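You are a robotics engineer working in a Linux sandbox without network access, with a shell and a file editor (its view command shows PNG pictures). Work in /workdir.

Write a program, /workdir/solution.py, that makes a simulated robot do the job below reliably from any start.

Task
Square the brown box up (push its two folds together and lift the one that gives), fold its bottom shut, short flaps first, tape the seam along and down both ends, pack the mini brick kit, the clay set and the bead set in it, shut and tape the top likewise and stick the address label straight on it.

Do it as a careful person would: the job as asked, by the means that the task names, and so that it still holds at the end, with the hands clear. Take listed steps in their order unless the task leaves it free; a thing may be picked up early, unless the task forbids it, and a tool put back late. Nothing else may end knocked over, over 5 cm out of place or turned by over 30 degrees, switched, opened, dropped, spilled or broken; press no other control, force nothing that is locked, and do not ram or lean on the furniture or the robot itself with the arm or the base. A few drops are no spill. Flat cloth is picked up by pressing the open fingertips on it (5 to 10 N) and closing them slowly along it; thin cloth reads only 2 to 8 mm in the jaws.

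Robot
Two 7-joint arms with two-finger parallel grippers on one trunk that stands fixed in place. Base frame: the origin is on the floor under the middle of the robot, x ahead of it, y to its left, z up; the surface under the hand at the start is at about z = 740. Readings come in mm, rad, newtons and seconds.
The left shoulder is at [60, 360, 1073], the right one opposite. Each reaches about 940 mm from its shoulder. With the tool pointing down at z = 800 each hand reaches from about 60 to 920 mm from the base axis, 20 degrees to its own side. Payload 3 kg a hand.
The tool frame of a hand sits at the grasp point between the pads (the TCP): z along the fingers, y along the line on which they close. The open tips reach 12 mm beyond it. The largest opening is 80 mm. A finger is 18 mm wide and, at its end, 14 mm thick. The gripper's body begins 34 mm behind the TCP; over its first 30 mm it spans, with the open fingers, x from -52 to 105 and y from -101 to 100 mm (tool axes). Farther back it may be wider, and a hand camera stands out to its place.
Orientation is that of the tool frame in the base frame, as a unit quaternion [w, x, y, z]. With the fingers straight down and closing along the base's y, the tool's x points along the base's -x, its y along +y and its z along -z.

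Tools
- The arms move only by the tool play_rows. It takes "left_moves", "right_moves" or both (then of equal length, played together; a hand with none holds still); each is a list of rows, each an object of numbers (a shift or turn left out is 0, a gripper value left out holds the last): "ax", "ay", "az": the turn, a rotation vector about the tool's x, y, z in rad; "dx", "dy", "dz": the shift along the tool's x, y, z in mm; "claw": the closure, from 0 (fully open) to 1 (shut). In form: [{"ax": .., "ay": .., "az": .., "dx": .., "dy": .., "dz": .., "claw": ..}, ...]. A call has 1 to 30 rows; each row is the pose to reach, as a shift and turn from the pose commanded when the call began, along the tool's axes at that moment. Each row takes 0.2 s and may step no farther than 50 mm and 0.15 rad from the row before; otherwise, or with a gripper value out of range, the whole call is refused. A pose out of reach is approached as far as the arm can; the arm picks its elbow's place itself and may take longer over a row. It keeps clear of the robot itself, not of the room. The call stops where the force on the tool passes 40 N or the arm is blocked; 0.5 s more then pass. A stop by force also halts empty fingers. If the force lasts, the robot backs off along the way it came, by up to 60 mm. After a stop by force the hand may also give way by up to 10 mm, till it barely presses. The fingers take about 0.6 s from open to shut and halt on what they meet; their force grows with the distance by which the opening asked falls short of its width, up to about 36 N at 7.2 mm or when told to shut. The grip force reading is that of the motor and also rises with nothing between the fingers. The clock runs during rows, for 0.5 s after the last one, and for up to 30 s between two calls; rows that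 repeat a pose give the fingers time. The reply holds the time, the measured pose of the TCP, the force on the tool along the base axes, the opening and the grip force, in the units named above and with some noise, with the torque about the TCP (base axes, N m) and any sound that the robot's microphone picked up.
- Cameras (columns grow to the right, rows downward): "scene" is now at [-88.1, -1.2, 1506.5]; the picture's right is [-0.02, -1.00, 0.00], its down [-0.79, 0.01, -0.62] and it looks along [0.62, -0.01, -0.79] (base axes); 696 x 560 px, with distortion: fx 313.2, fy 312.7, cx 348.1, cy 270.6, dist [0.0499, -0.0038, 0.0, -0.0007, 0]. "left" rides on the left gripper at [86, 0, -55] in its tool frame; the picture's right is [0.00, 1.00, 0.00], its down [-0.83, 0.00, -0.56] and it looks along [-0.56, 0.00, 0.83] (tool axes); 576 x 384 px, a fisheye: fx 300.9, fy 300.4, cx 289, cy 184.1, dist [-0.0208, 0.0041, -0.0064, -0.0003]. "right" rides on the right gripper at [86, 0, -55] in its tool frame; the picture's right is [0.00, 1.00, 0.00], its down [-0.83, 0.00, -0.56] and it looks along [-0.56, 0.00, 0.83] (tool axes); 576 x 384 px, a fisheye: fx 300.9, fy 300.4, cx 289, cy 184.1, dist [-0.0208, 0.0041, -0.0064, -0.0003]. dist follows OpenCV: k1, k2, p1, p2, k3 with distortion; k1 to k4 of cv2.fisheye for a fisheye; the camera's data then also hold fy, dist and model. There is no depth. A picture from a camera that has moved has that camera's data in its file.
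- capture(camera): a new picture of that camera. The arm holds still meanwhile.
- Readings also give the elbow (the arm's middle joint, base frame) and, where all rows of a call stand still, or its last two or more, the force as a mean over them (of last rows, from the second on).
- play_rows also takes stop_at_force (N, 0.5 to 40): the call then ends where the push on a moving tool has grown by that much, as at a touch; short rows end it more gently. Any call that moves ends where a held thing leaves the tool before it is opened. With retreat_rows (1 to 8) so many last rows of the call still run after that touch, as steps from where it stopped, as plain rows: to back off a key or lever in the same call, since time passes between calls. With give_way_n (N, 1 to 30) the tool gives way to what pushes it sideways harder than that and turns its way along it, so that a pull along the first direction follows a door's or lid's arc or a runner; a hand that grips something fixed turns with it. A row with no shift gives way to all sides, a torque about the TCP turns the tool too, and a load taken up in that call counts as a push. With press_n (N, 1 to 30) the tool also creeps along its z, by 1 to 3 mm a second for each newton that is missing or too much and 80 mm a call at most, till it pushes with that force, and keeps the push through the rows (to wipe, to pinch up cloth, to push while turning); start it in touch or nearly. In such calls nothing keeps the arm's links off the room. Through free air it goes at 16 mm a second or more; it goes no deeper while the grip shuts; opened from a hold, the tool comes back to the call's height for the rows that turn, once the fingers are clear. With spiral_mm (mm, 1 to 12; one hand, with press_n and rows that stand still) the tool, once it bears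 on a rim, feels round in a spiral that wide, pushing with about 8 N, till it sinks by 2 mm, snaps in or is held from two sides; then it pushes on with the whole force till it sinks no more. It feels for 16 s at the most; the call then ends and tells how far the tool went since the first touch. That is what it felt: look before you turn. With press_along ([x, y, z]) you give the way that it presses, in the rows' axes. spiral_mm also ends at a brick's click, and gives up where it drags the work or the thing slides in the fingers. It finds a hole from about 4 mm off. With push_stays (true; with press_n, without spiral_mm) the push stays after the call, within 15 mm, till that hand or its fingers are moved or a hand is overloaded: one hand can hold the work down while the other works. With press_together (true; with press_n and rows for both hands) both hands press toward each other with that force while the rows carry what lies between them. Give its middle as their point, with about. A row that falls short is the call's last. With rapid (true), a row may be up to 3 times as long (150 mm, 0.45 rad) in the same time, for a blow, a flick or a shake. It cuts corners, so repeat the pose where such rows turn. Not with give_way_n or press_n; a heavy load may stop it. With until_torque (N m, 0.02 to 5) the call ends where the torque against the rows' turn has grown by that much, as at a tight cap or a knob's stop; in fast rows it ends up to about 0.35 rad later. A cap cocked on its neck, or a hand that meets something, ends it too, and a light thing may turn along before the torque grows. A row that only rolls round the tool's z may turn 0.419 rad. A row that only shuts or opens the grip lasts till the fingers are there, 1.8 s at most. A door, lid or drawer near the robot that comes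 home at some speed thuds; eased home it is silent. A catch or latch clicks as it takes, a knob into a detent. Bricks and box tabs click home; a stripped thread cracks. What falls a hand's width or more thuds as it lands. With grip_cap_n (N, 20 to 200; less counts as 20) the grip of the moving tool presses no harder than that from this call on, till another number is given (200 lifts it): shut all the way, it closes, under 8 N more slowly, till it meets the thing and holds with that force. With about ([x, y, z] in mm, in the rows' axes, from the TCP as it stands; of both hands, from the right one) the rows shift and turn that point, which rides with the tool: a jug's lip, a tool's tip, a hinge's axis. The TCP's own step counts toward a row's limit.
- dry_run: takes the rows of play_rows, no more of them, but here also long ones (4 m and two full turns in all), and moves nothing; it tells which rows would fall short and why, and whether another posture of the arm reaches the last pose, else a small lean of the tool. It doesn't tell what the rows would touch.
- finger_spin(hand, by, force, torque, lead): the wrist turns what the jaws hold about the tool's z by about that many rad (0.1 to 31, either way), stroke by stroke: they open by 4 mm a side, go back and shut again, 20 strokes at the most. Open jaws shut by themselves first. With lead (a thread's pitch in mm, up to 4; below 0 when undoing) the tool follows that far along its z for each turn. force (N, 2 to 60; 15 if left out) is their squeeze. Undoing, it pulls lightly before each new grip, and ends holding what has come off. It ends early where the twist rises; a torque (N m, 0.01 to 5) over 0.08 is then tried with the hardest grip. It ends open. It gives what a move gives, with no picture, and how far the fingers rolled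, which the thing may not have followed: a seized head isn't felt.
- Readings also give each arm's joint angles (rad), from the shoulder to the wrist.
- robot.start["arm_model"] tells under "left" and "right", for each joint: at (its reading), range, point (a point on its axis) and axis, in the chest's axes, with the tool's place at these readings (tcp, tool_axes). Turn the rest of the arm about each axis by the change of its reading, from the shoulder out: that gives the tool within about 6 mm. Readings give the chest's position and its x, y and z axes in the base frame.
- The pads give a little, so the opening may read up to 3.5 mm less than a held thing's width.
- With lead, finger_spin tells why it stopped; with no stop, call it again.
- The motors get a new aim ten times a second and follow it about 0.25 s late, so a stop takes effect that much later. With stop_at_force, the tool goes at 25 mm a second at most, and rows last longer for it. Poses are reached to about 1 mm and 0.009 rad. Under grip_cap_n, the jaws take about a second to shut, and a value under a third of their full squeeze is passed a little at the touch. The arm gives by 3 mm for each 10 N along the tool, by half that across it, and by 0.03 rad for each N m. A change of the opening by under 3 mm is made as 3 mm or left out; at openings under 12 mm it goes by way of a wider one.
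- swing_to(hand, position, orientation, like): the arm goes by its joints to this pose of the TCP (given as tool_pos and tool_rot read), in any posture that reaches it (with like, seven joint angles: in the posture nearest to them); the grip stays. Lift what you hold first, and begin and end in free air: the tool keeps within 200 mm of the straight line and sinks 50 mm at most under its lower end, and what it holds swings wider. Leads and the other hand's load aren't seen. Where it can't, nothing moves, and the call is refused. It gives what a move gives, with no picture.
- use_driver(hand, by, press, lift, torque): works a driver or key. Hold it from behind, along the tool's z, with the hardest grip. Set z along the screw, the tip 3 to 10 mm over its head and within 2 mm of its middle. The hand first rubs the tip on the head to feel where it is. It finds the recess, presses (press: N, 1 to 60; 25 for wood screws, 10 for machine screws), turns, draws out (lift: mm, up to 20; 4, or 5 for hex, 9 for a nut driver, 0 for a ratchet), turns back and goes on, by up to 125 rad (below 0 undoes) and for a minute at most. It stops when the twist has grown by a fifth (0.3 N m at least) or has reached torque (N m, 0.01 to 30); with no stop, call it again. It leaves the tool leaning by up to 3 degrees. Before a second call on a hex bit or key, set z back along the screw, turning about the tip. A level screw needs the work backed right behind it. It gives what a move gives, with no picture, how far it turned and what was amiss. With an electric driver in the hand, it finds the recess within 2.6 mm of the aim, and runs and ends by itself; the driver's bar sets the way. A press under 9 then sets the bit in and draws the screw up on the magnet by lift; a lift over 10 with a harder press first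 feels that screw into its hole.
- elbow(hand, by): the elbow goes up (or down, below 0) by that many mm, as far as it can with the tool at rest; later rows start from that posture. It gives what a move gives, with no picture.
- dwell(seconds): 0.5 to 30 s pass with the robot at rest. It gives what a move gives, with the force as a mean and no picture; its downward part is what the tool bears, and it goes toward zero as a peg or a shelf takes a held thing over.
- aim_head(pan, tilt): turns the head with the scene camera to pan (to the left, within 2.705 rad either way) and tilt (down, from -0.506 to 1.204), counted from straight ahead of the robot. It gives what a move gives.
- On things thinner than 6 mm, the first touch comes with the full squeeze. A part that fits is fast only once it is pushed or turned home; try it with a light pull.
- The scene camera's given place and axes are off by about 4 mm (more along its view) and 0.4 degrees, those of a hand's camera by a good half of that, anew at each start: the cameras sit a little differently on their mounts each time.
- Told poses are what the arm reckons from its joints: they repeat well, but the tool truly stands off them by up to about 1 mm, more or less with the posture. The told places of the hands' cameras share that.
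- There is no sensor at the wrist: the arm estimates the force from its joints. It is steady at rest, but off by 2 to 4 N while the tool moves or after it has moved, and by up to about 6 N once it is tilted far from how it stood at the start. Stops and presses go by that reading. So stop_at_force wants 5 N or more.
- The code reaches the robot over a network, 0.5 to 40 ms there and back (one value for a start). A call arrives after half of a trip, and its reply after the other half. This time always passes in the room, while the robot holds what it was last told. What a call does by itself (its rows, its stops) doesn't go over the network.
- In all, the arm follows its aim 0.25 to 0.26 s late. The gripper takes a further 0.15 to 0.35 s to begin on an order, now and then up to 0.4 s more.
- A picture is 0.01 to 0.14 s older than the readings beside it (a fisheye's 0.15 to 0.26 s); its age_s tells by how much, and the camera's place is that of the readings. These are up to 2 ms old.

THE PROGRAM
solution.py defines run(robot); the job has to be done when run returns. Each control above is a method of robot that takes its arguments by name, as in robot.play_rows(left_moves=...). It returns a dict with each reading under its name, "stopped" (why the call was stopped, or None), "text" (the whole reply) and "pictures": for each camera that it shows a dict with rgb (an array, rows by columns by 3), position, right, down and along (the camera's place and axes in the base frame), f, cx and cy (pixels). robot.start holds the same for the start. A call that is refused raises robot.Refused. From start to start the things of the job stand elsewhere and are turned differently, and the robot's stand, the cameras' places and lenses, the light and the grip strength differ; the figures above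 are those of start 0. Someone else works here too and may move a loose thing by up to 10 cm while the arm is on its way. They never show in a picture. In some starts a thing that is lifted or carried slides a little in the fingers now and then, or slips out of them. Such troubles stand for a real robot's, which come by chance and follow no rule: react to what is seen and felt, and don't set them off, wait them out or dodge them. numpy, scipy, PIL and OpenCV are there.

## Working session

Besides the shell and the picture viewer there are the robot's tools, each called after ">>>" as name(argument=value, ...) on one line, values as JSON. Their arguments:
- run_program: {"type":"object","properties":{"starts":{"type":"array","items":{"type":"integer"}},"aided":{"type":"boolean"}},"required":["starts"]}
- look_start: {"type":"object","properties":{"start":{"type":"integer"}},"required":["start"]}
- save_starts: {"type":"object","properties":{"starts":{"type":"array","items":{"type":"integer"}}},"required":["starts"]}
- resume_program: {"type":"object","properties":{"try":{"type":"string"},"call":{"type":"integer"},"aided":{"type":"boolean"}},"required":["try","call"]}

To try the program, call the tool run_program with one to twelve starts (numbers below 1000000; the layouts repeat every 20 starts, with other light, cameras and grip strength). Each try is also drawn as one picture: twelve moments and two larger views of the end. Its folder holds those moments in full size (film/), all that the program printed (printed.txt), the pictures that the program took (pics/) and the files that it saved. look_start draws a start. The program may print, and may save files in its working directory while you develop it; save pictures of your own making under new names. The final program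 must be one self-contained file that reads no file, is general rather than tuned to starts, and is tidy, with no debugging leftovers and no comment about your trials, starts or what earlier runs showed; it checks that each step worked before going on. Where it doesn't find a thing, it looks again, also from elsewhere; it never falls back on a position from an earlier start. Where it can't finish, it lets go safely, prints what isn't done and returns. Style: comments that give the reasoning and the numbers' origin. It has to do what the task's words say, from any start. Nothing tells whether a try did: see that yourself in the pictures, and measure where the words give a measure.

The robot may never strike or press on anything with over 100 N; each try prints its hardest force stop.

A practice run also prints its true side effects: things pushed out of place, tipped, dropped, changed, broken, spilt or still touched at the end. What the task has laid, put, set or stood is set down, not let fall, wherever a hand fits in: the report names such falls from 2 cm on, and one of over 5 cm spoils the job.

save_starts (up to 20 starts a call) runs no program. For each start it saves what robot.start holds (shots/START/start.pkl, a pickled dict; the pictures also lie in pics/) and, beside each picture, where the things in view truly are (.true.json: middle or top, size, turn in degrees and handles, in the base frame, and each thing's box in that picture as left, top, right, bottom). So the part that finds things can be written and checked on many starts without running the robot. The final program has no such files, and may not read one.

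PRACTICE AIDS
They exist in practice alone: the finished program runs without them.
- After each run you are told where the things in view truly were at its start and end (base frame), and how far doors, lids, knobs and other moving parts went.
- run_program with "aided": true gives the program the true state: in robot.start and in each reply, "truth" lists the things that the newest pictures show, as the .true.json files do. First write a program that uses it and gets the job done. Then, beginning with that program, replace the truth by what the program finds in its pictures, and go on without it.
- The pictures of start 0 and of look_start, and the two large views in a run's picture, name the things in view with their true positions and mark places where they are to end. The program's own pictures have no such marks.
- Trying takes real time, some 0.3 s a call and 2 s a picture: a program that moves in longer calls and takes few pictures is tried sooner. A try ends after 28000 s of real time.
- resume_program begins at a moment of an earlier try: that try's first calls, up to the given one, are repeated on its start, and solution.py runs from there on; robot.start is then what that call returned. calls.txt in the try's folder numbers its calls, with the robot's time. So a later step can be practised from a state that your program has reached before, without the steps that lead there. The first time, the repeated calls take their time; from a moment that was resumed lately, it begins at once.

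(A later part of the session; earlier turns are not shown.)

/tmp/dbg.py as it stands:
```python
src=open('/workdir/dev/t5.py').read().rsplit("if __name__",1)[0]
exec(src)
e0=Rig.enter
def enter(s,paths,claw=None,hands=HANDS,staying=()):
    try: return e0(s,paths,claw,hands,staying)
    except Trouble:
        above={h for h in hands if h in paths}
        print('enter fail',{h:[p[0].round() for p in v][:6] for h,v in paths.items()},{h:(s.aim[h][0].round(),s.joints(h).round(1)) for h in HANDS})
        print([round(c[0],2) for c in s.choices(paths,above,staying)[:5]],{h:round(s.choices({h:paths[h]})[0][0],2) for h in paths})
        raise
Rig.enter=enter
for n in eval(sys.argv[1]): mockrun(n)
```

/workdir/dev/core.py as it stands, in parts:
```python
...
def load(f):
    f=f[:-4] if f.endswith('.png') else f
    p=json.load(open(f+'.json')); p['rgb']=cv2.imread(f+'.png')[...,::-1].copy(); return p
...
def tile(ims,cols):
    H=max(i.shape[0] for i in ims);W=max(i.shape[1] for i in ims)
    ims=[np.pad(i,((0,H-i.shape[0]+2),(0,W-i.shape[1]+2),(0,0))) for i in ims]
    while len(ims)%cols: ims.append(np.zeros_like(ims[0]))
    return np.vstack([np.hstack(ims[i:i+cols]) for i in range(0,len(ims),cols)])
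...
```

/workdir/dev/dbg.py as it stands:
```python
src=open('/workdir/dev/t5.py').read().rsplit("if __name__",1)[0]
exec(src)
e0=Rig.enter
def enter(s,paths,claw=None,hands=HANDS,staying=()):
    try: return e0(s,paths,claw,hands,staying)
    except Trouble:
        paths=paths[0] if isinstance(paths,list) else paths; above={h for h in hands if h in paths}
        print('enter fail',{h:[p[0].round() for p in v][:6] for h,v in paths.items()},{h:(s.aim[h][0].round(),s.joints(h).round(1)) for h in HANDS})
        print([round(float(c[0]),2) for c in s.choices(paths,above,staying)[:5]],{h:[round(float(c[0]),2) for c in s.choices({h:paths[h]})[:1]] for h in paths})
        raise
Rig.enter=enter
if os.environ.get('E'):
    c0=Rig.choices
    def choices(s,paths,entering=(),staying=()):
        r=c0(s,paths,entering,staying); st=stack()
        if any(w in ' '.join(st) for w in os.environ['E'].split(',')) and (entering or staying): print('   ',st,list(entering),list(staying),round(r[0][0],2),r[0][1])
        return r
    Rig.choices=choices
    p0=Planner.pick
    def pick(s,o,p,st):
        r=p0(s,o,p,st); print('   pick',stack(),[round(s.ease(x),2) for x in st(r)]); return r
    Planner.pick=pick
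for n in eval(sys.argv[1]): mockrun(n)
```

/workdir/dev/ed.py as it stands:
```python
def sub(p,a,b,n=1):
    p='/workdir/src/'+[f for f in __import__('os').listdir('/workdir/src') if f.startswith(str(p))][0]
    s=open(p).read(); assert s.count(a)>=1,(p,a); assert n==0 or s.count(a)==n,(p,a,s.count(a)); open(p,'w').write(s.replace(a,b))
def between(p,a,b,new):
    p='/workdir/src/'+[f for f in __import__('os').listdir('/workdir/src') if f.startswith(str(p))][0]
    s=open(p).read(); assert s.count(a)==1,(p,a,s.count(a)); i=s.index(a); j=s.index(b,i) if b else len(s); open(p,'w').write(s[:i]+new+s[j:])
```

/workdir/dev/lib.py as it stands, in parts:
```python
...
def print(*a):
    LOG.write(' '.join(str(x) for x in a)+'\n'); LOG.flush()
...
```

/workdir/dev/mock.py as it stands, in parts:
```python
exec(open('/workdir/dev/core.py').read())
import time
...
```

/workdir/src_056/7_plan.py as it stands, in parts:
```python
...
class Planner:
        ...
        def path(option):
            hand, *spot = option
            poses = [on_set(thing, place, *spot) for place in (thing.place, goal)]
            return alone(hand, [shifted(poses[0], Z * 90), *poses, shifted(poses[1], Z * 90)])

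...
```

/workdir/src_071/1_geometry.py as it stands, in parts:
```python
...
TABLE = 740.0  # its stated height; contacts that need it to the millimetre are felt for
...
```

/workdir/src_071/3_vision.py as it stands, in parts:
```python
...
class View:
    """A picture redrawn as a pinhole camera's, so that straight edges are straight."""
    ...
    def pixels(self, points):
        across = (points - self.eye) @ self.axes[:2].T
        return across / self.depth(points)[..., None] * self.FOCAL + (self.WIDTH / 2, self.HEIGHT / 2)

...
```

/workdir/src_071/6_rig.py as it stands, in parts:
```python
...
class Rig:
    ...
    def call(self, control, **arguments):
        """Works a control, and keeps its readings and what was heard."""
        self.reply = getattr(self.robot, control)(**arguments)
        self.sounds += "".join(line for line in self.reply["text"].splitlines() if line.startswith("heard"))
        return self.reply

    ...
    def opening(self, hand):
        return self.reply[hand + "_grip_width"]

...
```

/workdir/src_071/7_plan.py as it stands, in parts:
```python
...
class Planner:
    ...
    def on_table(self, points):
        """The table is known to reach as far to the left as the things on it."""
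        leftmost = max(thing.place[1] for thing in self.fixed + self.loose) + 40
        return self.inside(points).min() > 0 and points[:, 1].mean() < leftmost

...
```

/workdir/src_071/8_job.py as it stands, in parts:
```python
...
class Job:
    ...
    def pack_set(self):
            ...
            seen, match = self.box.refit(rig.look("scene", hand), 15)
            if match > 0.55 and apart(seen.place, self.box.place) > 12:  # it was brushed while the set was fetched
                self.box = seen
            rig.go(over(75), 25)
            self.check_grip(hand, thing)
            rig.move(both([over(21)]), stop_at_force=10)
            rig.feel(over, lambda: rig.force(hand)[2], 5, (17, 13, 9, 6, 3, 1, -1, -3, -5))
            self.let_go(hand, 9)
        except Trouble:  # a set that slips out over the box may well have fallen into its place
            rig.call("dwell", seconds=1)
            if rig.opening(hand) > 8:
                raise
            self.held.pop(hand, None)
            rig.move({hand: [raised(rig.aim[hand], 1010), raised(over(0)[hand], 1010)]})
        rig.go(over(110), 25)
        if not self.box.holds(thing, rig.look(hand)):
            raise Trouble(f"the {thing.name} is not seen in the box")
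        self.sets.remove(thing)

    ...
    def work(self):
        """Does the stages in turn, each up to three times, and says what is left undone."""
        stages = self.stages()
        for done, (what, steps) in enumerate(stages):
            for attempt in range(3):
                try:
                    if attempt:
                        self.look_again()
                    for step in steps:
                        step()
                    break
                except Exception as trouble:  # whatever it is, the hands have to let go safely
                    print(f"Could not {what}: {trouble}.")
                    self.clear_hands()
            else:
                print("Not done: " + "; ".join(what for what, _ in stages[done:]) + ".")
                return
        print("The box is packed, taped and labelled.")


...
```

View /tmp/m.png

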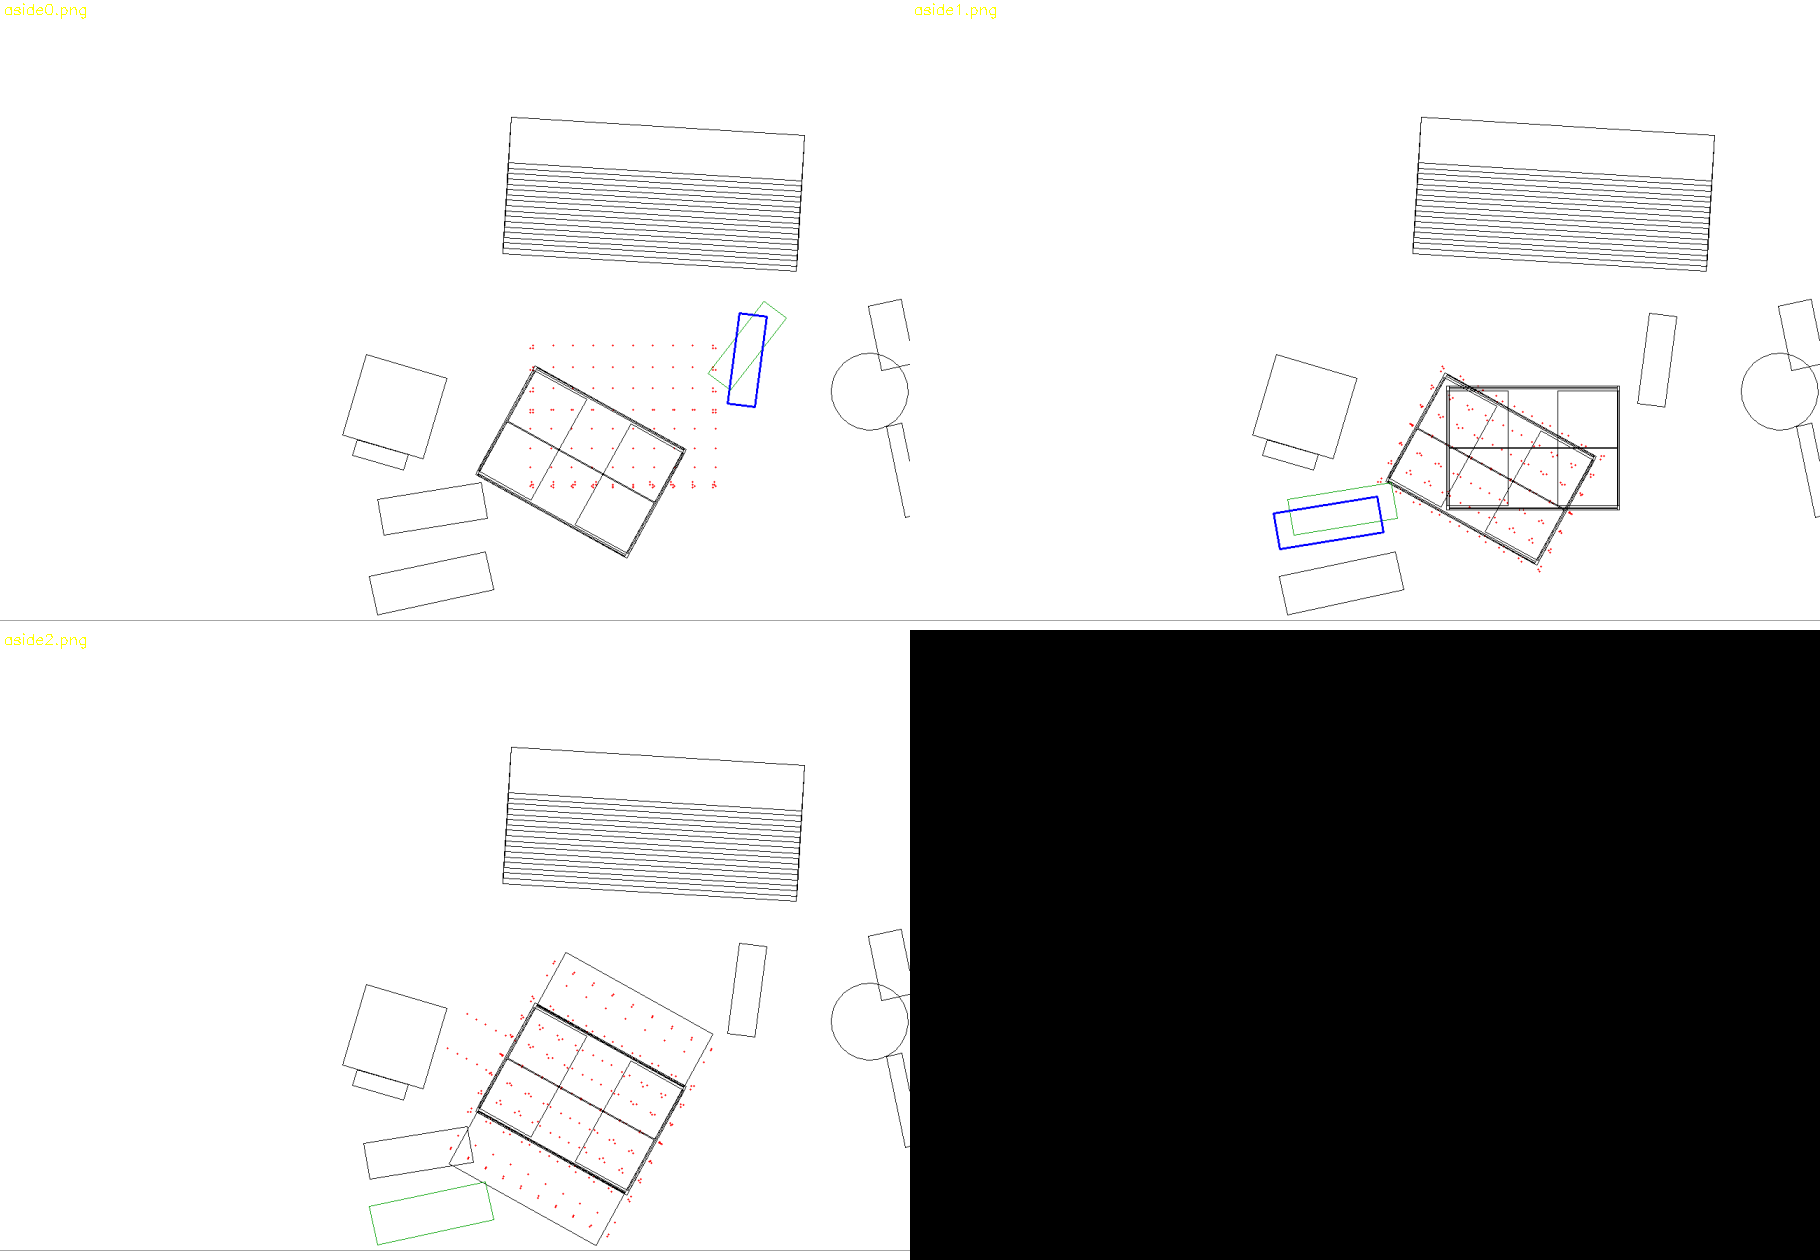

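```bash
cd /workdir/dev; cat > /tmp/o.py <<'E'
exec(open('/workdir/dev/core.py').read())
ims=[]
for n in (18,12,6,0,4,14):
    p=load(f'/workdir/shots/{n}/pics/000_scene.png') if os.path.exists(f'/workdir/shots/{n}/pics/000_scene.png') else None
    v=View(p,[])
    xs,ys=np.meshgrid(np.arange(1100,100,-3.),np.arange(800,-1000,-3.),indexing='ij')
    px=v.pixels(np.dstack([xs,ys,np.full_like(xs,TABLE)])).astype(np.float32)
    h=v.hsv.copy(); h[...,0]%=360; im=np.clip(cv2.cvtColor(h,cv2.COLOR_HSV2BGR)*130,0,255).astype(np.uint8)
    o=cv2.remap(im,px[...,0],px[...,1],1)
    for y in range(-800,801,200):
        c=int((800-y)/3); cv2.line(o,(c,0),(c,15),(0,255,255)); cv2.putText(o,str(y),(c-15,28),0,.4,(0,0,255))
    cv2.putText(o,str(n),(5,320),0,.7,(0,255,255),2); ims.append(o)
cv2.imwrite('/tmp/m.png',tile(ims,3))
E
python /tmp/o.py; cat /tmp/c.txt | sed 's/  */ /g; s/\[ /[/g' | grep -c .; grep FAIL /tmp/c.txt | cut -c1-300
```

```text
2
```

View /tmp/m.png

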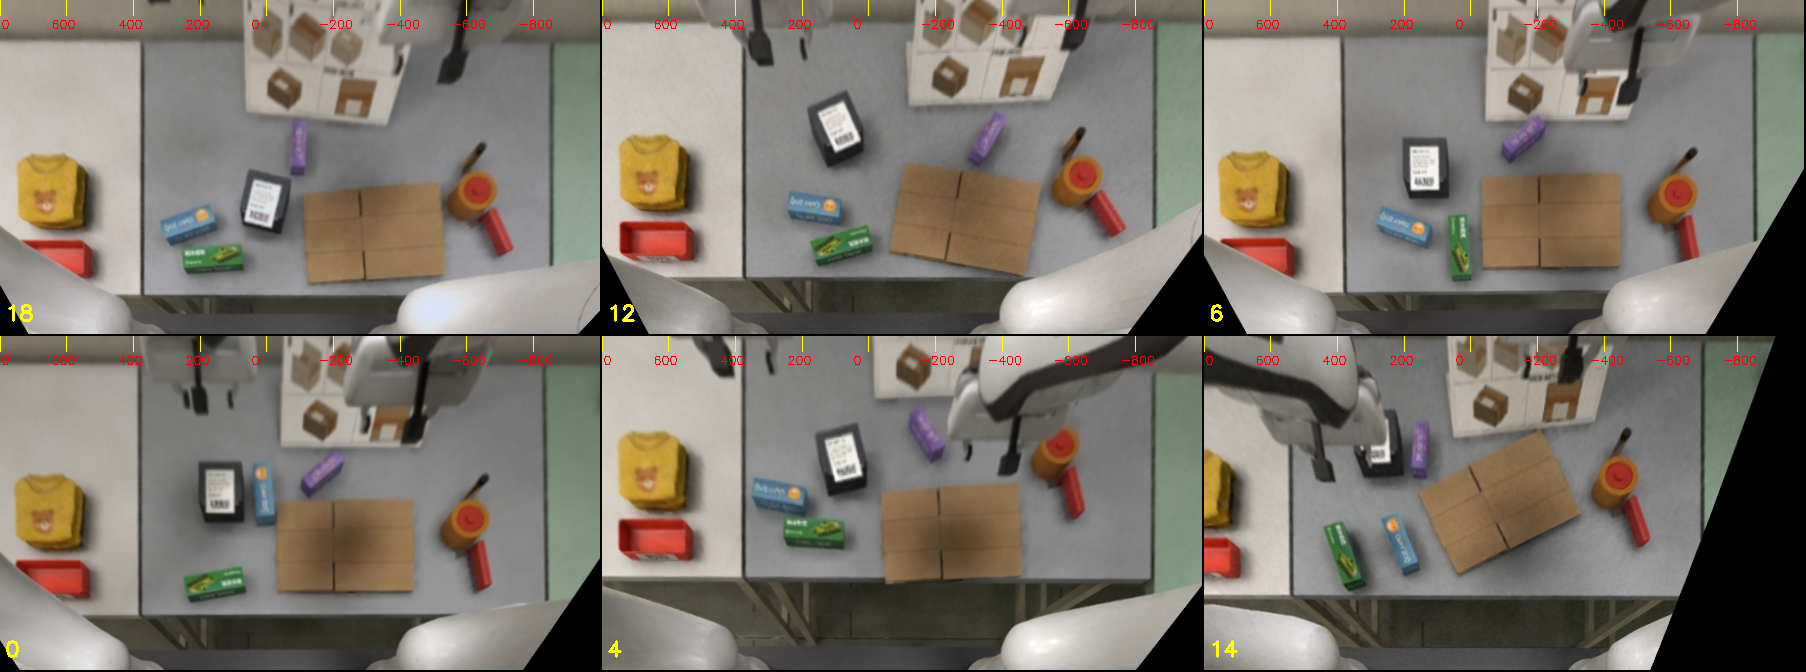

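```bash
cd /workdir; (cd dev; OMP_NUM_THREADS=1 nohup python synth.py "range(200,260)" > /tmp/d.txt 2>&1 &) ; cat src/5_paths.py
```

```text
# ---------------------------------------------------------------------------------- the paths
# Each function gives poses, most of them for both hands as {hand: [pose, ...]}.  The planner checks
# the very poses that are played later.
TOE, HEEL = vec(-9, 0, 12), vec(9, 0, 12)  # the fingertips' edges away from the camera and on its side
SIDES = {"left": 1, "right": -1}           # the left hand takes the box's +u end and its near side
# Hands for looking: leaning back by 20 degrees, their cameras (34 degrees off the fingers) look nearly straight down.
HOME = {"left": (vec(490, 120, 1120), lean(X, -20)), "right": (vec(500, -440, 1120), lean(X, -20))}


class Laden(dict):
    """Paths on which both hands hold one load, so that neither arm may get stuck."""


class Among(dict):
    """Paths that reach down among obstacles, which the arms too have to keep off."""

    def __init__(self, obstacles, paths):
        super().__init__(paths)
        self.obstacles = obstacles


def both(poses):
    """From a list of {hand: pose} to {hand: list of poses}."""
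    return {hand: [pose[hand] for pose in poses] for hand in poses[0]}


def alone(hand, path):
    """Paths for one hand at work and the other 300 mm or more to its side (a gripper is 200 mm wide)."""
    other = HANDS[1 - HANDS.index(hand)]
    outward = SIDES[other] * Y
    crowding = max((p - HOME[other][0]) @ outward for p, _ in path) + 300
    return {hand: path, other: [shifted(HOME[other], outward * max(crowding, 0))] * len(path)}


def vantage(place, hand):
    """A hand beside a place, its camera looking down on it.  Past x = 540 the hand turns instead of reaching out."""
    x = min(place[0] + 55, 540)
    return vec(x, place[1] + SIDES[hand] * 240, 1130), lean(X, (place[0] + 55 - x) / 6 - 20)


def folds(place, angle=FLAT_ANGLE, squeeze=0.0, height=0.0):
    """Fingers at the two folds of the flat box at `place`, as it opens to a parallelogram of `angle`.

    A push on a board's outer corner holds the box shut, one on the crease opens it.  So the left
    fingers lean forward and put their edge on the crease, 3.5 mm over the table, and the right ones
    lean back, off the lower corner.  The right fold rises straight up and the left one is pushed under
    it, so that the hands and the box keep to the patch of table that the flat box covered.  Meanwhile
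    it is held just off the table, on which it would wedge.  From 80 degrees on, the left wall leans on that
    gripper's body instead of its fingers, so that the box is past upright (about 103 degrees) at `angle` 90.
    """
    u = heading(place[2])
    height += np.interp(angle, (7, 14, 45, 80), (0, 4, 4, 0))
    left = vec(place[0], place[1], TABLE + height) + u * (FLAT_LONG - min(170 * (1 - cosd(angle)), 130) - squeeze / 2)
    tip = float(np.interp(angle, (35, 70), (8, 28)))  # keeps the gripper's body off the rising wall
    back, below = (float(np.interp(angle, (10, 45, 90), values)) for values in ((10, 0, 0), (7, 7, 12)))
    span = 240 + 170 * cosd(angle) + 2 * BOARD * sind(angle) + 10 * sind(back) - squeeze
    return {"left": put(left + Z * (0.7 + 18 * sind(tip)), lean(-u, tip), TOE),
            "right": put(left - u * span + Z * (BOARD + 170 * sind(angle) - below), lean(u, -back), TOE)}


def on_flat(place, height):
    """Both hands' fingertips over the flat box's walls, to slide it by."""
    u = heading(place[2])
    return {hand: put(vec(place[0], place[1], TABLE + 10 + height) + s * u * 110, lean(-s * u), 12 * Z)
            for hand, s in SIDES.items()}


def opened(place):
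    """Where `folds` leaves the box."""
    centre = vec(place[0], place[1], 0) + heading(place[2]) * (FLAT_LONG - 130 - HALF_LONG)
    return Box((centre[0], centre[1], place[2]), 90)


def overfold(box, sunk=0.0):
    """The right hand's body rides on the top wall and shears the lying box over to 135 degrees.

    The walls' creases give back a third of the way from flat, which leaves them square.  The hand begins
    `sunk` mm lower than the top of the square box, as the walls already lean.
    """
    foot = vec(box.place[0], box.place[1], TABLE) - box.u * (HALF_LONG - BOARD)
    heights = np.interp(range(0, 41, 5), (0, 25, 40), (139 - sunk, 135, 126))
    return [(foot + box.u * (2.5 * tip - 13) + Z * up, lean(box.u, -tip)) for tip, up in zip(range(0, 41, 5), heights)]


def stepping_back(pose, box):
    """The left hand's way out from under the leaning box."""
    return [shifted(pose, box.u * 30 + Z * 15), shifted(pose, box.u * 110 + Z * 270)]


def squaring(place):
    """The hands' whole way from over the flat box till its creases are set."""
    paths = both([folds(place, squeeze=-16, height=height) for height in (110, 0)]
                 + [folds(place, angle) for angle in range(15, 91, 15)])
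    shear, away = overfold(opened(place)), stepping_back(paths["left"][-1], opened(place))
    return {"left": paths["left"] + away + away[-1:] * len(shear), "right": paths["right"] + shear[:1] * 2 + shear}


class Carry:
    """The box between the fingertips of both hands, on its way from one place and tilt to another.

    The hands lean in by 43 degrees, the least that keeps their bodies off the end walls, and roll with
    the box about its long axis.  `spot` is the point of the end wall that they hold (across, along the
    tube): as high as it can be at both ends of the way, which keeps the hands above the other things.
    """

    CLAW = 0.62  # the fingertips 30 mm apart, so that the box cannot swivel between the hands

    def __init__(self, box, goal, roll):
        self.box, self.goal, self.roll = box, goal, roll
        self.spot = (-45, 26) if goal.tilt == 0 else (-35, -15)
        self.lift = TABLE + 255  # the flaps' corners sweep a circle of 163 mm, which has to pass over the feeder
        if box.tilt == goal.tilt == 0:  # packed, it is held over its load and hardly lifted
            self.spot, self.lift = (0, 36), box.centre[2] + 12

    def hands(self, share, gap, rise=0.0, height=None):
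        """Both hands when that share of the way is done, `gap` off the walls."""
        centre = self.box.centre + (self.goal.centre - self.box.centre) * share
        centre[2] = (centre[2] if height is None else height) + rise
        u = heading(self.box.place[2] + (self.goal.place[2] - self.box.place[2]) * share)
        tilt = (self.goal.tilt - self.box.tilt) * share
        point = centre + turn(u, self.box.tilt + tilt) @ (np.cross(u, Z) * self.spot[0] + Z * self.spot[1])
        return {hand: put(point + s * u * (HALF_LONG + gap), turn(u, self.roll + tilt) @ lean(-s * u, 43), TOE)
                for hand, s in SIDES.items()}

    def arrive(self):
        return [self.hands(0, 45, 110), self.hands(0, 16, 25), self.hands(0, 8)]

    def travel(self, gap):
        return [self.hands(share, gap, height=self.lift) for share in np.linspace(0, 1, 7)] + [self.hands(1, gap, 12)]

    def leave(self, share):
        return [self.hands(share, 12), self.hands(share, 18, 25), self.hands(share, 45, 110)]

    def whole(self):
        return Laden(both(self.arrive() + self.travel(0) + self.leave(1)))


def first_hold(place):
    """The hands' way to the ends of the box that was squared at `place`."""
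    box = opened(place)
    return Laden(both(Carry(box, box.moved(box.place, 180), -20).arrive()))


def pinch_flap(box, hand, end, height=0.0):
    """A hand astride the upper edge of its own long flap of the upright box, the camera toward one end."""
    return (box.centre - SIDES[hand] * box.v * (HALF_WIDE - BOARD / 2) + Z * (LONG_HINGE + FLAP - 10 + height),
            lean(end * box.u))


def on_flap(angle, radius, thickness=BOARD / 2):
    """(inward, up) from a flap's crease to a point on its outer face, when it is folded in by `angle`."""
    return radius * sind(angle) - thickness * cosd(angle), radius * cosd(angle) + thickness * sind(angle)


def short_flaps(box, track):
    """Open hands, upright, whose inner fingers follow a track (inward, up) from the short flaps' creases.

    A finger's back is 54 mm from the open hand's middle.
    """
    crease = box.centre + Z * SHORT_HINGE
    return [{hand: put(crease + s * box.u * (HALF_LONG - BOARD / 2 - inward) + Z * up, lean(box.v), vec(0, -s * 54, 12))
             for hand, s in SIDES.items()} for inward, up in track]


def far_flap(box, track):
    """The right hand, whose fingertips follow a track (inward, up) from the far long flap's crease.

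    It leans away more and more, which leaves the left hand room to come down on the seam.
    """
    crease = box.centre + Z * LONG_HINGE + box.v * (HALF_WIDE - BOARD / 2) - box.u * 55
    return [put(crease - box.v * inward + Z * up, lean(-box.v, np.interp(inward, (-30, 30), (30, 42))), TOE)
            for inward, up in track]


# Fingertips go round with a flap instead of sliding on it: rubber on card grips too well to slide under load.
SHORT_TRACK = [(-20, 125), (-9, 55), (8, 54), (22, 46), (33, 30), (37, 12), (37, 0), (35, -12)]
DEEP_TRACK = [(33, -24), (30, -30), (26, -33), (22, -35)]  # on to 170 degrees: a crease gives back 42 % of its fold
LONG_TRACK = [(-45, 115), (-9, 58), (10, 56), (28, 45), (42, 25), (46, 9)]
# A splayed flap is taken from below: the fingertips come in so low that they miss its edge, then rise under it.
SCOOP_TRACK = [(-110, 110), (-102, -24), (-73, -24)] + [on_flap(angle, radius) for angle, radius in (
    (-92, 73), (-74, 73), (-56, 73), (-38, 72), (-20, 68), (-2, 62))] + LONG_TRACK[2:]


def splay(box):
    """Both hands bend the long flaps outward from inside, and then rise off them.

    They begin leaning, which keeps the wrists apart, and end upright, which keeps the cameras off the flaps.
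    """
    track = [(-60, 170, 16), (14, 115, 16), (13, 56, 16)]
    track += [(*on_flap(-angle, np.interp(angle, (10, 60), (54, 46)), -2), max(0, 16 - angle / 3))
              for angle in (10, 30, 50, 70, 90, 110, 130, 145)]
    crease = box.centre + Z * LONG_HINGE
    return [{hand: put(crease - s * box.v * (HALF_WIDE - BOARD / 2 - inward) + Z * up, lean(s * box.v, tip), HEEL)
             for hand, s in SIDES.items()} for inward, up, tip in track + [(-34, -24, 0), (-40, -5, 0), (-40, 60, 0)]]


def over_short_flaps(box, height):
    """The open left hand with a finger on the end of each short flap, leaning away from the far side."""
    return put(box.centre + Z * (SHORT_HINGE + height) - box.v * 42, lean(box.v, 20), TOE)


def near_flap(box, angle, press=0.0):
    """The open left hand with one finger on the near long flap and one past its edge, as the flap stands at `angle`.

    When the flap is down, the second finger lies on the far flap, so one hand holds both.  The hand
    leans to the near side by 38 degrees, under the right arm that will reach across for the taping.
    """
    crease = box.centre + Z * (LONG_HINGE - press) - box.v * (HALF_WIDE - BOARD / 2) - box.u * 52
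    across, normal = box.v * sind(angle) + Z * cosd(angle), Z * sind(angle) - box.v * cosd(angle)
    y = box.u * cosd(20) + across * sind(20)
    z = lean(box.v * cosd(20) - box.u * sind(20), 38)[:, 2]
    z = unit(z - y * (y @ z))
    x = np.cross(y, z)
    radius = np.interp(angle, (-108, -30, 0, 45, 90), (96, 86, 80, 84, 93))  # keeps one finger 12 mm inside the edge
    point = crease + across * radius + normal * (BOARD / 2 + 9 * abs(x @ normal))
    return put(point, np.column_stack([x, y, z]), 12 * Z)


def near_way(box):
    """The left hand's way to the near flap, standing or splayed, and round with it till it is nearly down."""
    if not box.splayed:
        poses = [near_flap(box, angle) for angle in (-8, 12, 34, 52, 52, 64, 75, 85)]
        return [shifted(poses[0], Z * 50 - box.v * 25)] + poses
    poses = [near_flap(box, angle) for angle in (-108, *range(-90, 76, 15), 85)]
    return [shifted(poses[0], Z * 135 - box.v * 35), shifted(poses[0], -box.v * 30)] + poses


def long_flaps(box):
    """The right hand folds the far flap and holds it while the left one brings the near flap down.

    The empty box would slide away from one hand, so standing flaps are begun together.  Splayed ones
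    take turns, and the left hand holds the short flaps down till the far one lies on them.
    """
    right, left = far_flap(box, LONG_TRACK), near_way(box)
    if box.splayed:
        right = far_flap(box, SCOOP_TRACK[:1] + SCOOP_TRACK)
        left = [over_short_flaps(box, height) for height in [55] + [0] * len(SCOOP_TRACK) + [110]] + left
    return {"left": left, "right": right + right[-1:] * (len(left) - len(right))}


def beside_seam(box, height):
    """The left hand on the near flap, clear of the 60 mm wide gun that runs along the seam."""
    return put(box.top - box.v * 58 + box.u * 10 + Z * height, lean(box.v, 45), HEEL)


# The gun's weight can turn it in the fingers till its handle lies under the camera, 18.5 degrees from
# square.  So it is taken with the hand already leaning that way.
GUN_GRASP = (GUN_GRIP, lean(X, 17.5))
LEG = 49  # the tape goes this far down each end: nearly half-way, where the other side's tape ends
# Tape takes from about 4 N on, and a weak grip is prised open by 0.65 N m.  On the first end the gun
# hangs, and the finger at its roll braces it.  On the last end it lies as flat as the gripper's body
# allows over the table, which makes the push's lever short.
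FIRST_PITCH, LAST_PITCH = 86, 8


def gun_pose(box, along, up, pitch):
    """The hand that holds the gun with its roller's axis `along` the seam (from the middle) and `up` from the top.

    The gun runs from the +u end to the -u end.  `pitch` is the angle between its handle and that way.
    """
    x, y = box.u * cosd(pitch) - Z * sind(pitch), box.u * sind(pitch) + Z * cosd(pitch)
    R = np.column_stack([x, y, np.cross(x, y)])
    return box.top - box.u * along + Z * up + R @ (GUN_GRASP[0] - GUN_ROLLER), R @ GUN_GRASP[1]


def grasp_at(place, grasp):
    """A pose given in a thing's axes, when that thing lies at `place`."""
    R = turn(Z, place[2])
    return vec(place[0], place[1], TABLE) + R @ grasp[0], R @ grasp[1]


def gun_level(box, along, beyond, height):
    """The gun as it is carried, `beyond` the seam.

    Its handle lies on the lower finger and its roll leans on the upper one, so friction need not bear its 5 N.
    """
    position, R = gun_pose(box, along, 0, -15)
    return vec(*(position + box.v * beyond)[:2], height), R


def gun_way(box, place):
    """The hand that holds the gun, from its place till it is turned up, as low over the table as the hand can be."""
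    take = grasp_at(place, GUN_GRASP)
    return [take, shifted(take, Z * 45), gun_level(box, 200, 70, TABLE + 145)]


def gun_over(box):
    """The gun's way on from there: past the hand on the flaps, and down in front of the first end."""
    height = box.top[2] + 135
    return [gun_level(box, 200, 70, height), gun_level(box, -185, 50, height),
            shifted(gun_pose(box, -185, 80, 35), box.v * 25), gun_pose(box, -175, 10, FIRST_PITCH)]


def peering(pose, height):
    """A hand over its grasp on a set, but 25 mm along it, which brings the set's near end into the camera's view."""
    return shifted(raised(pose, TABLE + height), pose[1][:, 0] * 25)


def set_grasp(thing, place, end, others):
    """How a set at `place` is held across its middle, with the camera toward one end; and the room that leaves.

    The big ones are held by only their top 11 mm, as that lets them reach farthest into the box.  The
    hand is rolled a little where that keeps its body off a neighbour.
    """
    width = SETS[thing.name][2]
    grasps = [(Z * up, turn(X, roll) @ lean(end * X))
              for up in ((26, 35) if thing.name == "bead set" else (41,)) for roll in (0, 6, -6)]
    poses = [grasp_at(place, grasp) for grasp in grasps]
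    above = filling(placed(thing.shape, place), 15) * (1, 1, 0) + Z * (TABLE + 85)  # where a splayed flap would be
    rooms = [min(others.room(np.vstack([swept([peering(pose, 62), pose], hand_points(width + 14)), above])), 5)
             for pose in poses]
    return grasps[np.argmax(rooms)], max(rooms)


def on_set(thing, place, along, R):
    """Fingertips on the top of a set at `place`, so far along it from its middle."""
    return put(vec(place[0], place[1], TABLE + SETS[thing.name][3]) + heading(place[2]) * along, R, TOE)


def into_box(box, name, grasp, end, height):
    """The hand that holds a set `height` over the place where it lets go.

    The gripper's body is wider than the box, so the two big sets are lowered till it meets the rim.
    They go side by side, with the hand rolled by 7 degrees so that the body's inner end dips into the
    box.  The small one goes across on top, between the ends of the short flaps, with the body inside.
    """
    if name == "bead set":
        return vec(*box.place[:2], TABLE + 2 * BOARD + 40 + height) + grasp[0], lean(end * box.v)
    side = -1 if name == "brick kit" else 1
    return box.top + box.v * side * 28 + Z * (height - 42), turn(box.u, -7 * side) @ lean(end * box.u)


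def gun_run(box):
    """The gun's way up the first end, along the seam and down the other end, roughly."""
    return [gun_pose(box, *stop) for stop in (
        (-165, -LEG, FIRST_PITCH), (-135, -LEG, FIRST_PITCH), (-135, 0, FIRST_PITCH), (-96, 12, 68), (-96, 12, 68),
        (123, 12, 40), (135, -10, LAST_PITCH), (135, -LEG, LAST_PITCH), (140, -LEG, 55), (175, -LEG, 55))]


def taping(box, gun, lead=()):
    """Both hands till the gun is back in its place.

    The left one follows `lead`, holds the flaps and later makes way; the right one fetches the gun and tapes.
    """
    fetch, run = gun_way(box, gun), gun_over(box) + gun_run(box)
    return {"left": [*lead] + [near_flap(box, 90)] * (len(fetch) + 9) + [beside_seam(box, 0)] * (len(fetch) + 6),
            "right": [raised(fetch[0], 1100)] * (len(lead) + 1) + fetch + run + fetch[::-1]}


def shutting(box, gun):
    """The left arm folds and holds the flaps in one posture; the right one has one for the flap and one for the gun."""
    flaps = long_flaps(box)
    return [taping(box, gun, flaps["left"]), flaps]


PINCH = 16  # mm of the label that go between the pads, of the 24 that stand out from the feeder


def edge_on(tip, toward, pitch, side):
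    """A hand with one finger over the other, its tip at `tip`, that points `pitch` below a level direction."""
    z, x = toward * cosd(pitch) - Z * sind(pitch), side * np.cross(Z, toward)
    return put(tip, np.column_stack([x, np.cross(z, x), z]), 12 * Z)


def peeling(place, side):
    """The hand's way to the label's free end, and off the feeder with it.

    It points 42 degrees down, which keeps its body off the table.  The fingertips come in from behind, rise as
    the label's end tips into the pads' plane (there they shut), and peel it up and toward its far end.
    """
    out = heading(place[2])
    tip = vec(place[0], place[1], TABLE + FEEDER_HEIGHT) + out * (LABEL_LENGTH / 2 - PINCH)
    return [edge_on(tip + out * back + Z * up, -out, 42, side) for back, up in (
        (40, 60), (40, 0), (0, 0), (-5, 17), (-10, 31), (-17, 48), (-25, 72), (-28, 120), (-28, 215))]


def label_middle(box):
    """The leaflet shows the label along the seam, in the middle of one flap."""
    return box.top - box.v * 43


# Stops (along, up) of the label's held end.  Its far end touches at the third, and it is laid back from there.
LAY_TRACK = [(-20, 140), (-20, 100), (-18, 90), (-6, 82), (6, 70), (16, 56), (24, 42), (30, 27)]
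# Stops (along, up, pitch, opening) by which the front finger comes down on the label while the rear one stays at its
# end.  At 96 degrees the rear finger is 5 mm clear of the box.
PIN_TRACK = [(22, 31, 60, 12), (13, 29, 72, 24), (4, 21, 84, 36), (-4, 7, 96, 48)]


def laying(box, hand, side, along, up, pitch=55, opening=0):
    """The tip of the front pad at (along, up) from the label's middle.

    At 55 degrees the gripper's body just passes the box's end.
    """
    back = SIDES[hand] * box.u
    pose = edge_on(label_middle(box) + back * along + Z * up, -back, pitch, side)
    return shifted(pose, (back * sind(pitch) - Z * cosd(pitch)) * opening / 2)


def on_label(box, end, along, height):
    """Upright fingers, side by side across the label."""
    return put(label_middle(box) + box.u * along + Z * height, lean(end * box.u), 12 * Z)
```

```bash
sleep 560; cat /tmp/c.txt /tmp/d.txt | grep -c "sim "; cat /tmp/c.txt /tmp/d.txt | grep -v "^ *[0-9]* .*| sim" | cut -c1-300; cat /tmp/c.txt /tmp/d.txt | sed 's/  */ /g; s/\[ /[/g' | grep "FAIL\|WRIST\|room -\|gap[0-9]*=[-01]" | cut -c1-420
```

```text
54
152 [430 -180 61] gun beR [480 -240 80] brL [430 -150 68] FAIL 16 splay: there is no room to set the brick kit aside [('splay', 228), ('make_room', 220), ('aside', 185)] {'left': array([[-1.3, -0.7, 1.4, 1.8, 0.7, 1.8, 0. ]]), 'right': array([[-0.9, -0.3, 0.8, 2.1, 0.1, 1.6, -0.2]])} | sim 321s swings 7 cpu 24
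162 [430 -180 68] guns [480 -180 90] lim14=0.05 [420 -150 68] brR clR beR guns retS gap28=17 | sim 627s swings 30 cpu 26
```

```bash
cd /workdir; for f in runs/0[4-7]*/printed.txt; do if grep -q "left the tool\|slipped\|not seen in" $f; then echo "$(dirname $f | cut -c6-): $(cat $f | sed 's/the commanded pose is now the measured one//; s/Could not //g; s/stopped in row//g' | tr '\n' '|' | cut -c1-330)"; fi; done | tail -45; echo; grep -l "dwell" runs/0[4-7]*/log.txt | while read f; do grep -H "pack_set dwell" $f | cut -c1-150; done
```

```text
044_start24: [18 pack_set call 328] Stopped(' 2 (left hand): the held thing left the tool; ')|
046_start24: [19 pack_set call 383] pack the bead set:  5 (right hand): the held thing left the tool; .|[22 fetch_gun call 486] shut and tape the top: the arms find no posture for the next step.|[29 press_label call 680] press the label on:  5 (left hand): the force on the tool passed its limit at 40 N (the readings are from after the stop);
046_start27: [12 return_gun call 214] shut and tape the bottom:  9 (right hand): the held thing left the tool; .|[6 fold_long_flaps call 240] shut and tape the bottom: a pose was out of reach.|[6 fold_long_flaps call 268] shut and tape the bottom: a pose was out of reach.|Not done: shut and tape the bottom; lay the box down; stand it up; dra
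047_start27: [8 start_tape call 144] shut and tape the bottom:  17 (right hand): the held thing left the tool; .|shut and tape the bottom: the tape gun was not found.|shut and tape the bottom: the tape gun was not found.|Not done: shut and tape the bottom; put the tape gun back; lay the box down; stand it up; draw it near; open its top wide;
048_start20: [27 return_gun call 538] put the tape gun back:  14 (right hand): the held thing left the tool; .|put the tape gun back: the tape gun was not found.|put the tape gun back: the tape gun was not found.|Not done: put the tape gun back; stick the label on; press the label on.|
048_start34: [2 open_up call 34] square the box up:  14 (left hand): the force on the tool passed its limit at 43 N (the readings are from after the stop); .|[16 splay call 356] open its top wide:  8 (left hand): the force on the tool passed its limit at 40 N (the readings are from after the stop); .|[19 pack_set call 474] pack the bead set:
048_start58: [8 start_tape call 161] shut and tape the bottom:  13 (right hand): the held thing left the tool; .|shut and tape the bottom: the tape gun was not found.|shut and tape the bottom: the tape gun was not found.|Not done: shut and tape the bottom; put the tape gun back; lay the box down; stand it up; draw it near; open its top wide;
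049_start20: [12 return_gun call 213] put the tape gun back:  30 (right hand): the held thing left the tool; .|The box is packed, taped and labelled.|
049_start24: [12 return_gun call 218] put the tape gun back:  16 (right hand): the held thing left the tool; .|put the tape gun back: the tape gun was not found.|put the tape gun back: the tape gun was not found.|Not done: put the tape gun back; lay the box down; stand it up; draw it near; open its top wide; pack the brick kit; pack the clay
049_start58: [8 start_tape call 189] shut and tape the bottom: the tape did not take on the box's end.|[7 fetch_gun call 270] shut and tape the bottom:  14 (right hand): the held thing left the tool; .|shut and tape the bottom: the tape gun was not found.|Not done: shut and tape the bottom; put the tape gun back; lay the box down; stand it u
055_start59: [7 fetch_gun call 165] shut and tape the bottom:  7 (right hand): the held thing left the tool; .|The box is packed, taped and labelled.|
056_start52: [18 pack_set call 406] pack the clay set: the clay set is not seen in the box.|The box is packed, taped and labelled.|
056_start56: [19 pack_set call 459] pack the bead set: the bead set is not seen in the box.|The box is packed, taped and labelled.|
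056_start58: [22 fetch_gun call 537] shut and tape the top:  5 (right hand): the held thing left the tool; .|The box is packed, taped and labelled.|
056_start79: [22 fetch_gun call 504] shut and tape the top:  9 (right hand): the held thing left the tool; .|The box is packed, taped and labelled.|
057_start54: [19 pack_set call 412] pack the bead set: the bead set is not seen in the box.|The box is packed, taped and labelled.|
057_start61: [8 start_tape call 142] shut and tape the bottom: the tape gun has slipped in the fingers.|The box is packed, taped and labelled.|
057_start66: [8 start_tape call 176] shut and tape the bottom: the tape gun has slipped in the fingers.|The box is packed, taped and labelled.|
057_start68: [19 pack_set call 464] pack the bead set: the bead set is not seen in the box.|The box is packed, taped and labelled.|
058_start73: [8 start_tape call 150] shut and tape the bottom: the tape gun has slipped in the fingers.|The box is packed, taped and labelled.|
058_start79: [22 fetch_gun call 487] shut and tape the top:  5 (right hand): the held thing left the tool; .|The box is packed, taped and labelled.|
060_start82: [19 pack_set call 475] pack the bead set: the bead set is not seen in the box.|The box is packed, taped and labelled.|
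060_start87: [22 fetch_gun call 503] shut and tape the top:  5 (right hand): the held thing left the tool; .|The box is packed, taped and labelled.|
061_start100: open its top wide:  3 (left hand): the force on the tool passed its limit at 40 N (the readings are from after the stop); .|pack the bead set: the bead set is not seen in the box.|The box is packed, taped and labelled.|
061_start101: pack the clay set: the clay set is not seen in the box.|The box is packed, taped and labelled.|
061_start102: pack the clay set: the clay set is not seen in the box.|pack the bead set: the bead set is not seen in the box.|The box is packed, taped and labelled.|
061_start104: press the label on: the label is not seen in its place on the box.|press the label on: the label is not seen in its place on the box.|press the label on: the label is not seen in its place on the box.|Not done: press the label on.|
061_start109: shut and tape the bottom:  4 (right hand): the held thing left the tool; .|The box is packed, taped and labelled.|
070_start96: [16 splay call 385] open its top wide:  5 (right hand): the held thing left the tool; .|The box is packed, taped and labelled.|
072_start116: shut and tape the top: the tape gun has slipped in the fingers.|The box is packed, taped and labelled.|
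072_start117: pack the brick kit: the brick kit is not seen in the box.|The box is packed, taped and labelled.|
072_start121: pack the clay set: the clay set is not seen in the box.|The box is packed, taped and labelled.|
072_start122: square the box up:  7 (left hand): the held thing left the tool; .|The box is packed, taped and labelled.|
072_start124: shut and tape the top:  5 (right hand): the held thing left the tool; .|The box is packed, taped and labelled.|

runs/048_start34/log.txt:  #471 561s pack_set dwell 
runs/048_start34/log.txt:  #554 636s pack_set dwell 
runs/056_start52/log.txt:  #403 492s pack_set dwell set@[-2  0 55] y81 t0 g28 
runs/056_start56/log.txt:  #456 553s pack_set dwell 
runs/057_start54/log.txt:  #409 528s pack_set dwell 
runs/057_start68/log.txt:  #461 570s pack_set dwell 
runs/058_start72/log.txt:  #414 516s pack_set dwell kit@[-10  56  57] y68 t0 g21 set@[-2  0 21] y74 t7 g21 
runs/060_start82/log.txt:  #472 589s pack_set dwell 
```

```bash
cd /workdir; PYTHONPATH=dev python - <<'E'
from ed import *
sub(7,'''        """The table is known to reach as far to the left as the things on it."""
        leftmost = max(thing.place[1] for thing in self.fixed + self.loose) + 40
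        return''','''        """The table reaches as far to the left as the things on it, and past the left shoulder (y = 360)."""
        leftmost = max(270, *(thing.place[1] + 40 for thing in self.fixed + self.loose))  # for a set's middle
        return''')
sub(8,'''        except Trouble:  # a set that slips out over the box may well have fallen into its place
            rig.call("dwell", seconds=1)
            if rig.opening(hand) > 8:
                raise
            self.held.pop(hand, None)
''','''        except Trouble:  # a set that has fallen into the box is out of the fingers' reach, and stays there
            rig.call("dwell", seconds=1)
            if rig.opening(hand) > 8:
                raise
            print(f"The {thing.name} slipped out of the fingers and fell.")
            self.held.pop(hand, None)
''')
E
cd dev; OMP_NUM_THREADS=1 python synth.py "[138,152]" | sed 's/  */ /g; s/\[ /[/g' | cut -c1-400;  cat /tmp/c.txt /tmp/d.txt | grep -c "sim "; cat /tmp/c.txt /tmp/d.txt | sed 's/  */ /g; s/\[ /[/g' | grep "FAIL\|WRIST\|room -\|gap[0-9]*=[-01]" | cut -c1-420
```

```text
138 slide[0. -15. 0.] gap4=22 [440 -180 61] guns beR [460 -240 90] clL [430 -180 61] brR clL brR clR beR guns | sim 713s swings 30 cpu 51
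152 [430 -180 61] gun beR [480 -240 80] brL [430 -150 68] brR clR brR clR beR guns gap29=28 | sim 685s swings 23 cpu 45
63
152 [430 -180 61] gun beR [480 -240 80] brL [430 -150 68] FAIL 16 splay: there is no room to set the brick kit aside [('splay', 228), ('make_room', 220), ('aside', 185)] {'left': array([[-1.3, -0.7, 1.4, 1.8, 0.7, 1.8, 0. ]]), 'right': array([[-0.9, -0.3, 0.8, 2.1, 0.1, 1.6, -0.2]])} | sim 321s swings 7 cpu 24
162 [430 -180 68] guns [480 -180 90] lim14=0.05 [420 -150 68] brR clR beR guns retS gap28=17 | sim 627s swings 30 cpu 26
227 slide[-15. 0. 0.] [440 -180 68] guns [480 -240 90] [430 -150 68] brR clR beR guns retS gap28=18 | sim 641s swings 28 cpu 27
```

```bash
cd /workdir/dev; P=1 V=1 OMP_NUM_THREADS=1 python synth.py "[162,227,152]" | sed 's/  */ /g; s/\[ /[/g' | cut -c1-520; cat /tmp/a.txt /tmp/b.txt /tmp/c.txt /tmp/d.txt | grep -o "gap[0-9]*=[0-9-]*\|lim[0-9]*=[0-9.]*" | sort | uniq -c
```

```text
162 edge 322.0 {'brown b': [503, -155, 98], 'red tap': [536, -478, 361], 'address': [642, 252, 169], 'box lea': [843, -195, -2], 'mini br': [377, 232, -82], 'clay se': [509, 277, 68], 'bead se': [704, -241, -69]}
162 [430 -180 68] guns [480 -180 90] lim14=0.05 ['rise:235', 'enter:178', 'see_box:82', 'carry:408', 'stand_up:429'] left row 4 [434. 3. 1130.] [2.8 0.7 -2.2 2.5 1.5 0.8 -2.1]
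 [420 -150 68] brR clR beR guns retS gap28=17 ['see_box:82', 'peel_label:703', 'stick_label:728'] row 4 balls [20, 7] L[368. -118. 1080.] [-0.5 -1.2 1.4 2.3 1.2 0.6 -0.1] R[503. -496. 1080.] [1.7 0.7 -2.2 2.5 0.9 1. -1. ]
 | sim 627s swings 30 cpu 39
227 edge 270.0 {'brown b': [451, -221, 81], 'red tap': [490, -545, 12], 'address': [617, 79, 185], 'box lea': [821, -313, 1], 'mini br': [370, 219, -69], 'clay se': [486, 206, 92], 'bead se': [700, -170, 146]}
227 slide[-15. 0. 0.] [440 -180 68] guns [480 -240 90] [430 -150 68] brR clR beR guns retS gap28=18 ['see_box:82', 'peel_label:703', 'stick_label:728'] row 4 balls [20, 7] L[378. -118. 1080.] [-0.5 -1.2 1.5 2.3 1.2 0.6 -0.1] R[461. -569. 1080.] [1.5 0.7 -2.2 2.5 0.9 1.1 -1.4]
 | sim 641s swings 28 cpu 27
152 edge 266.0 {'brown b': [461, -301, 92], 'red tap': [503, -635, 360], 'address': [602, 34, 184], 'box lea': [777, -348, 1], 'mini br': [337, 60, -80], 'clay se': [694, -174, 61], 'bead se': [639, -341, 88]}
152 [430 -180 61] gun beR [480 -240 80] brL [430 -150 68] brR clR brR clR beR guns gap29=28 ['press_label:755'] row 1 balls [20, 3] L[403. -103. 1080.] [-0.3 0.8 1.6 1.8 -0.8 1.5 -2. ] R[500. -446. 1130.] [1.4 0.8 -1.9 2. 0.5 1.7 -0.7]
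 | sim 685s swings 23 cpu 54
      1 gap28=17
      1 gap28=18
      2 gap28=21
      1 gap28=26
      1 gap29=23
      5 gap29=26
      1 gap29=27
      1 gap4=22
     11 gap6=30
      1 lim14=0.00
      9 lim14=0.05
      5 lim20=0.05
      3 lim20=0.06
```

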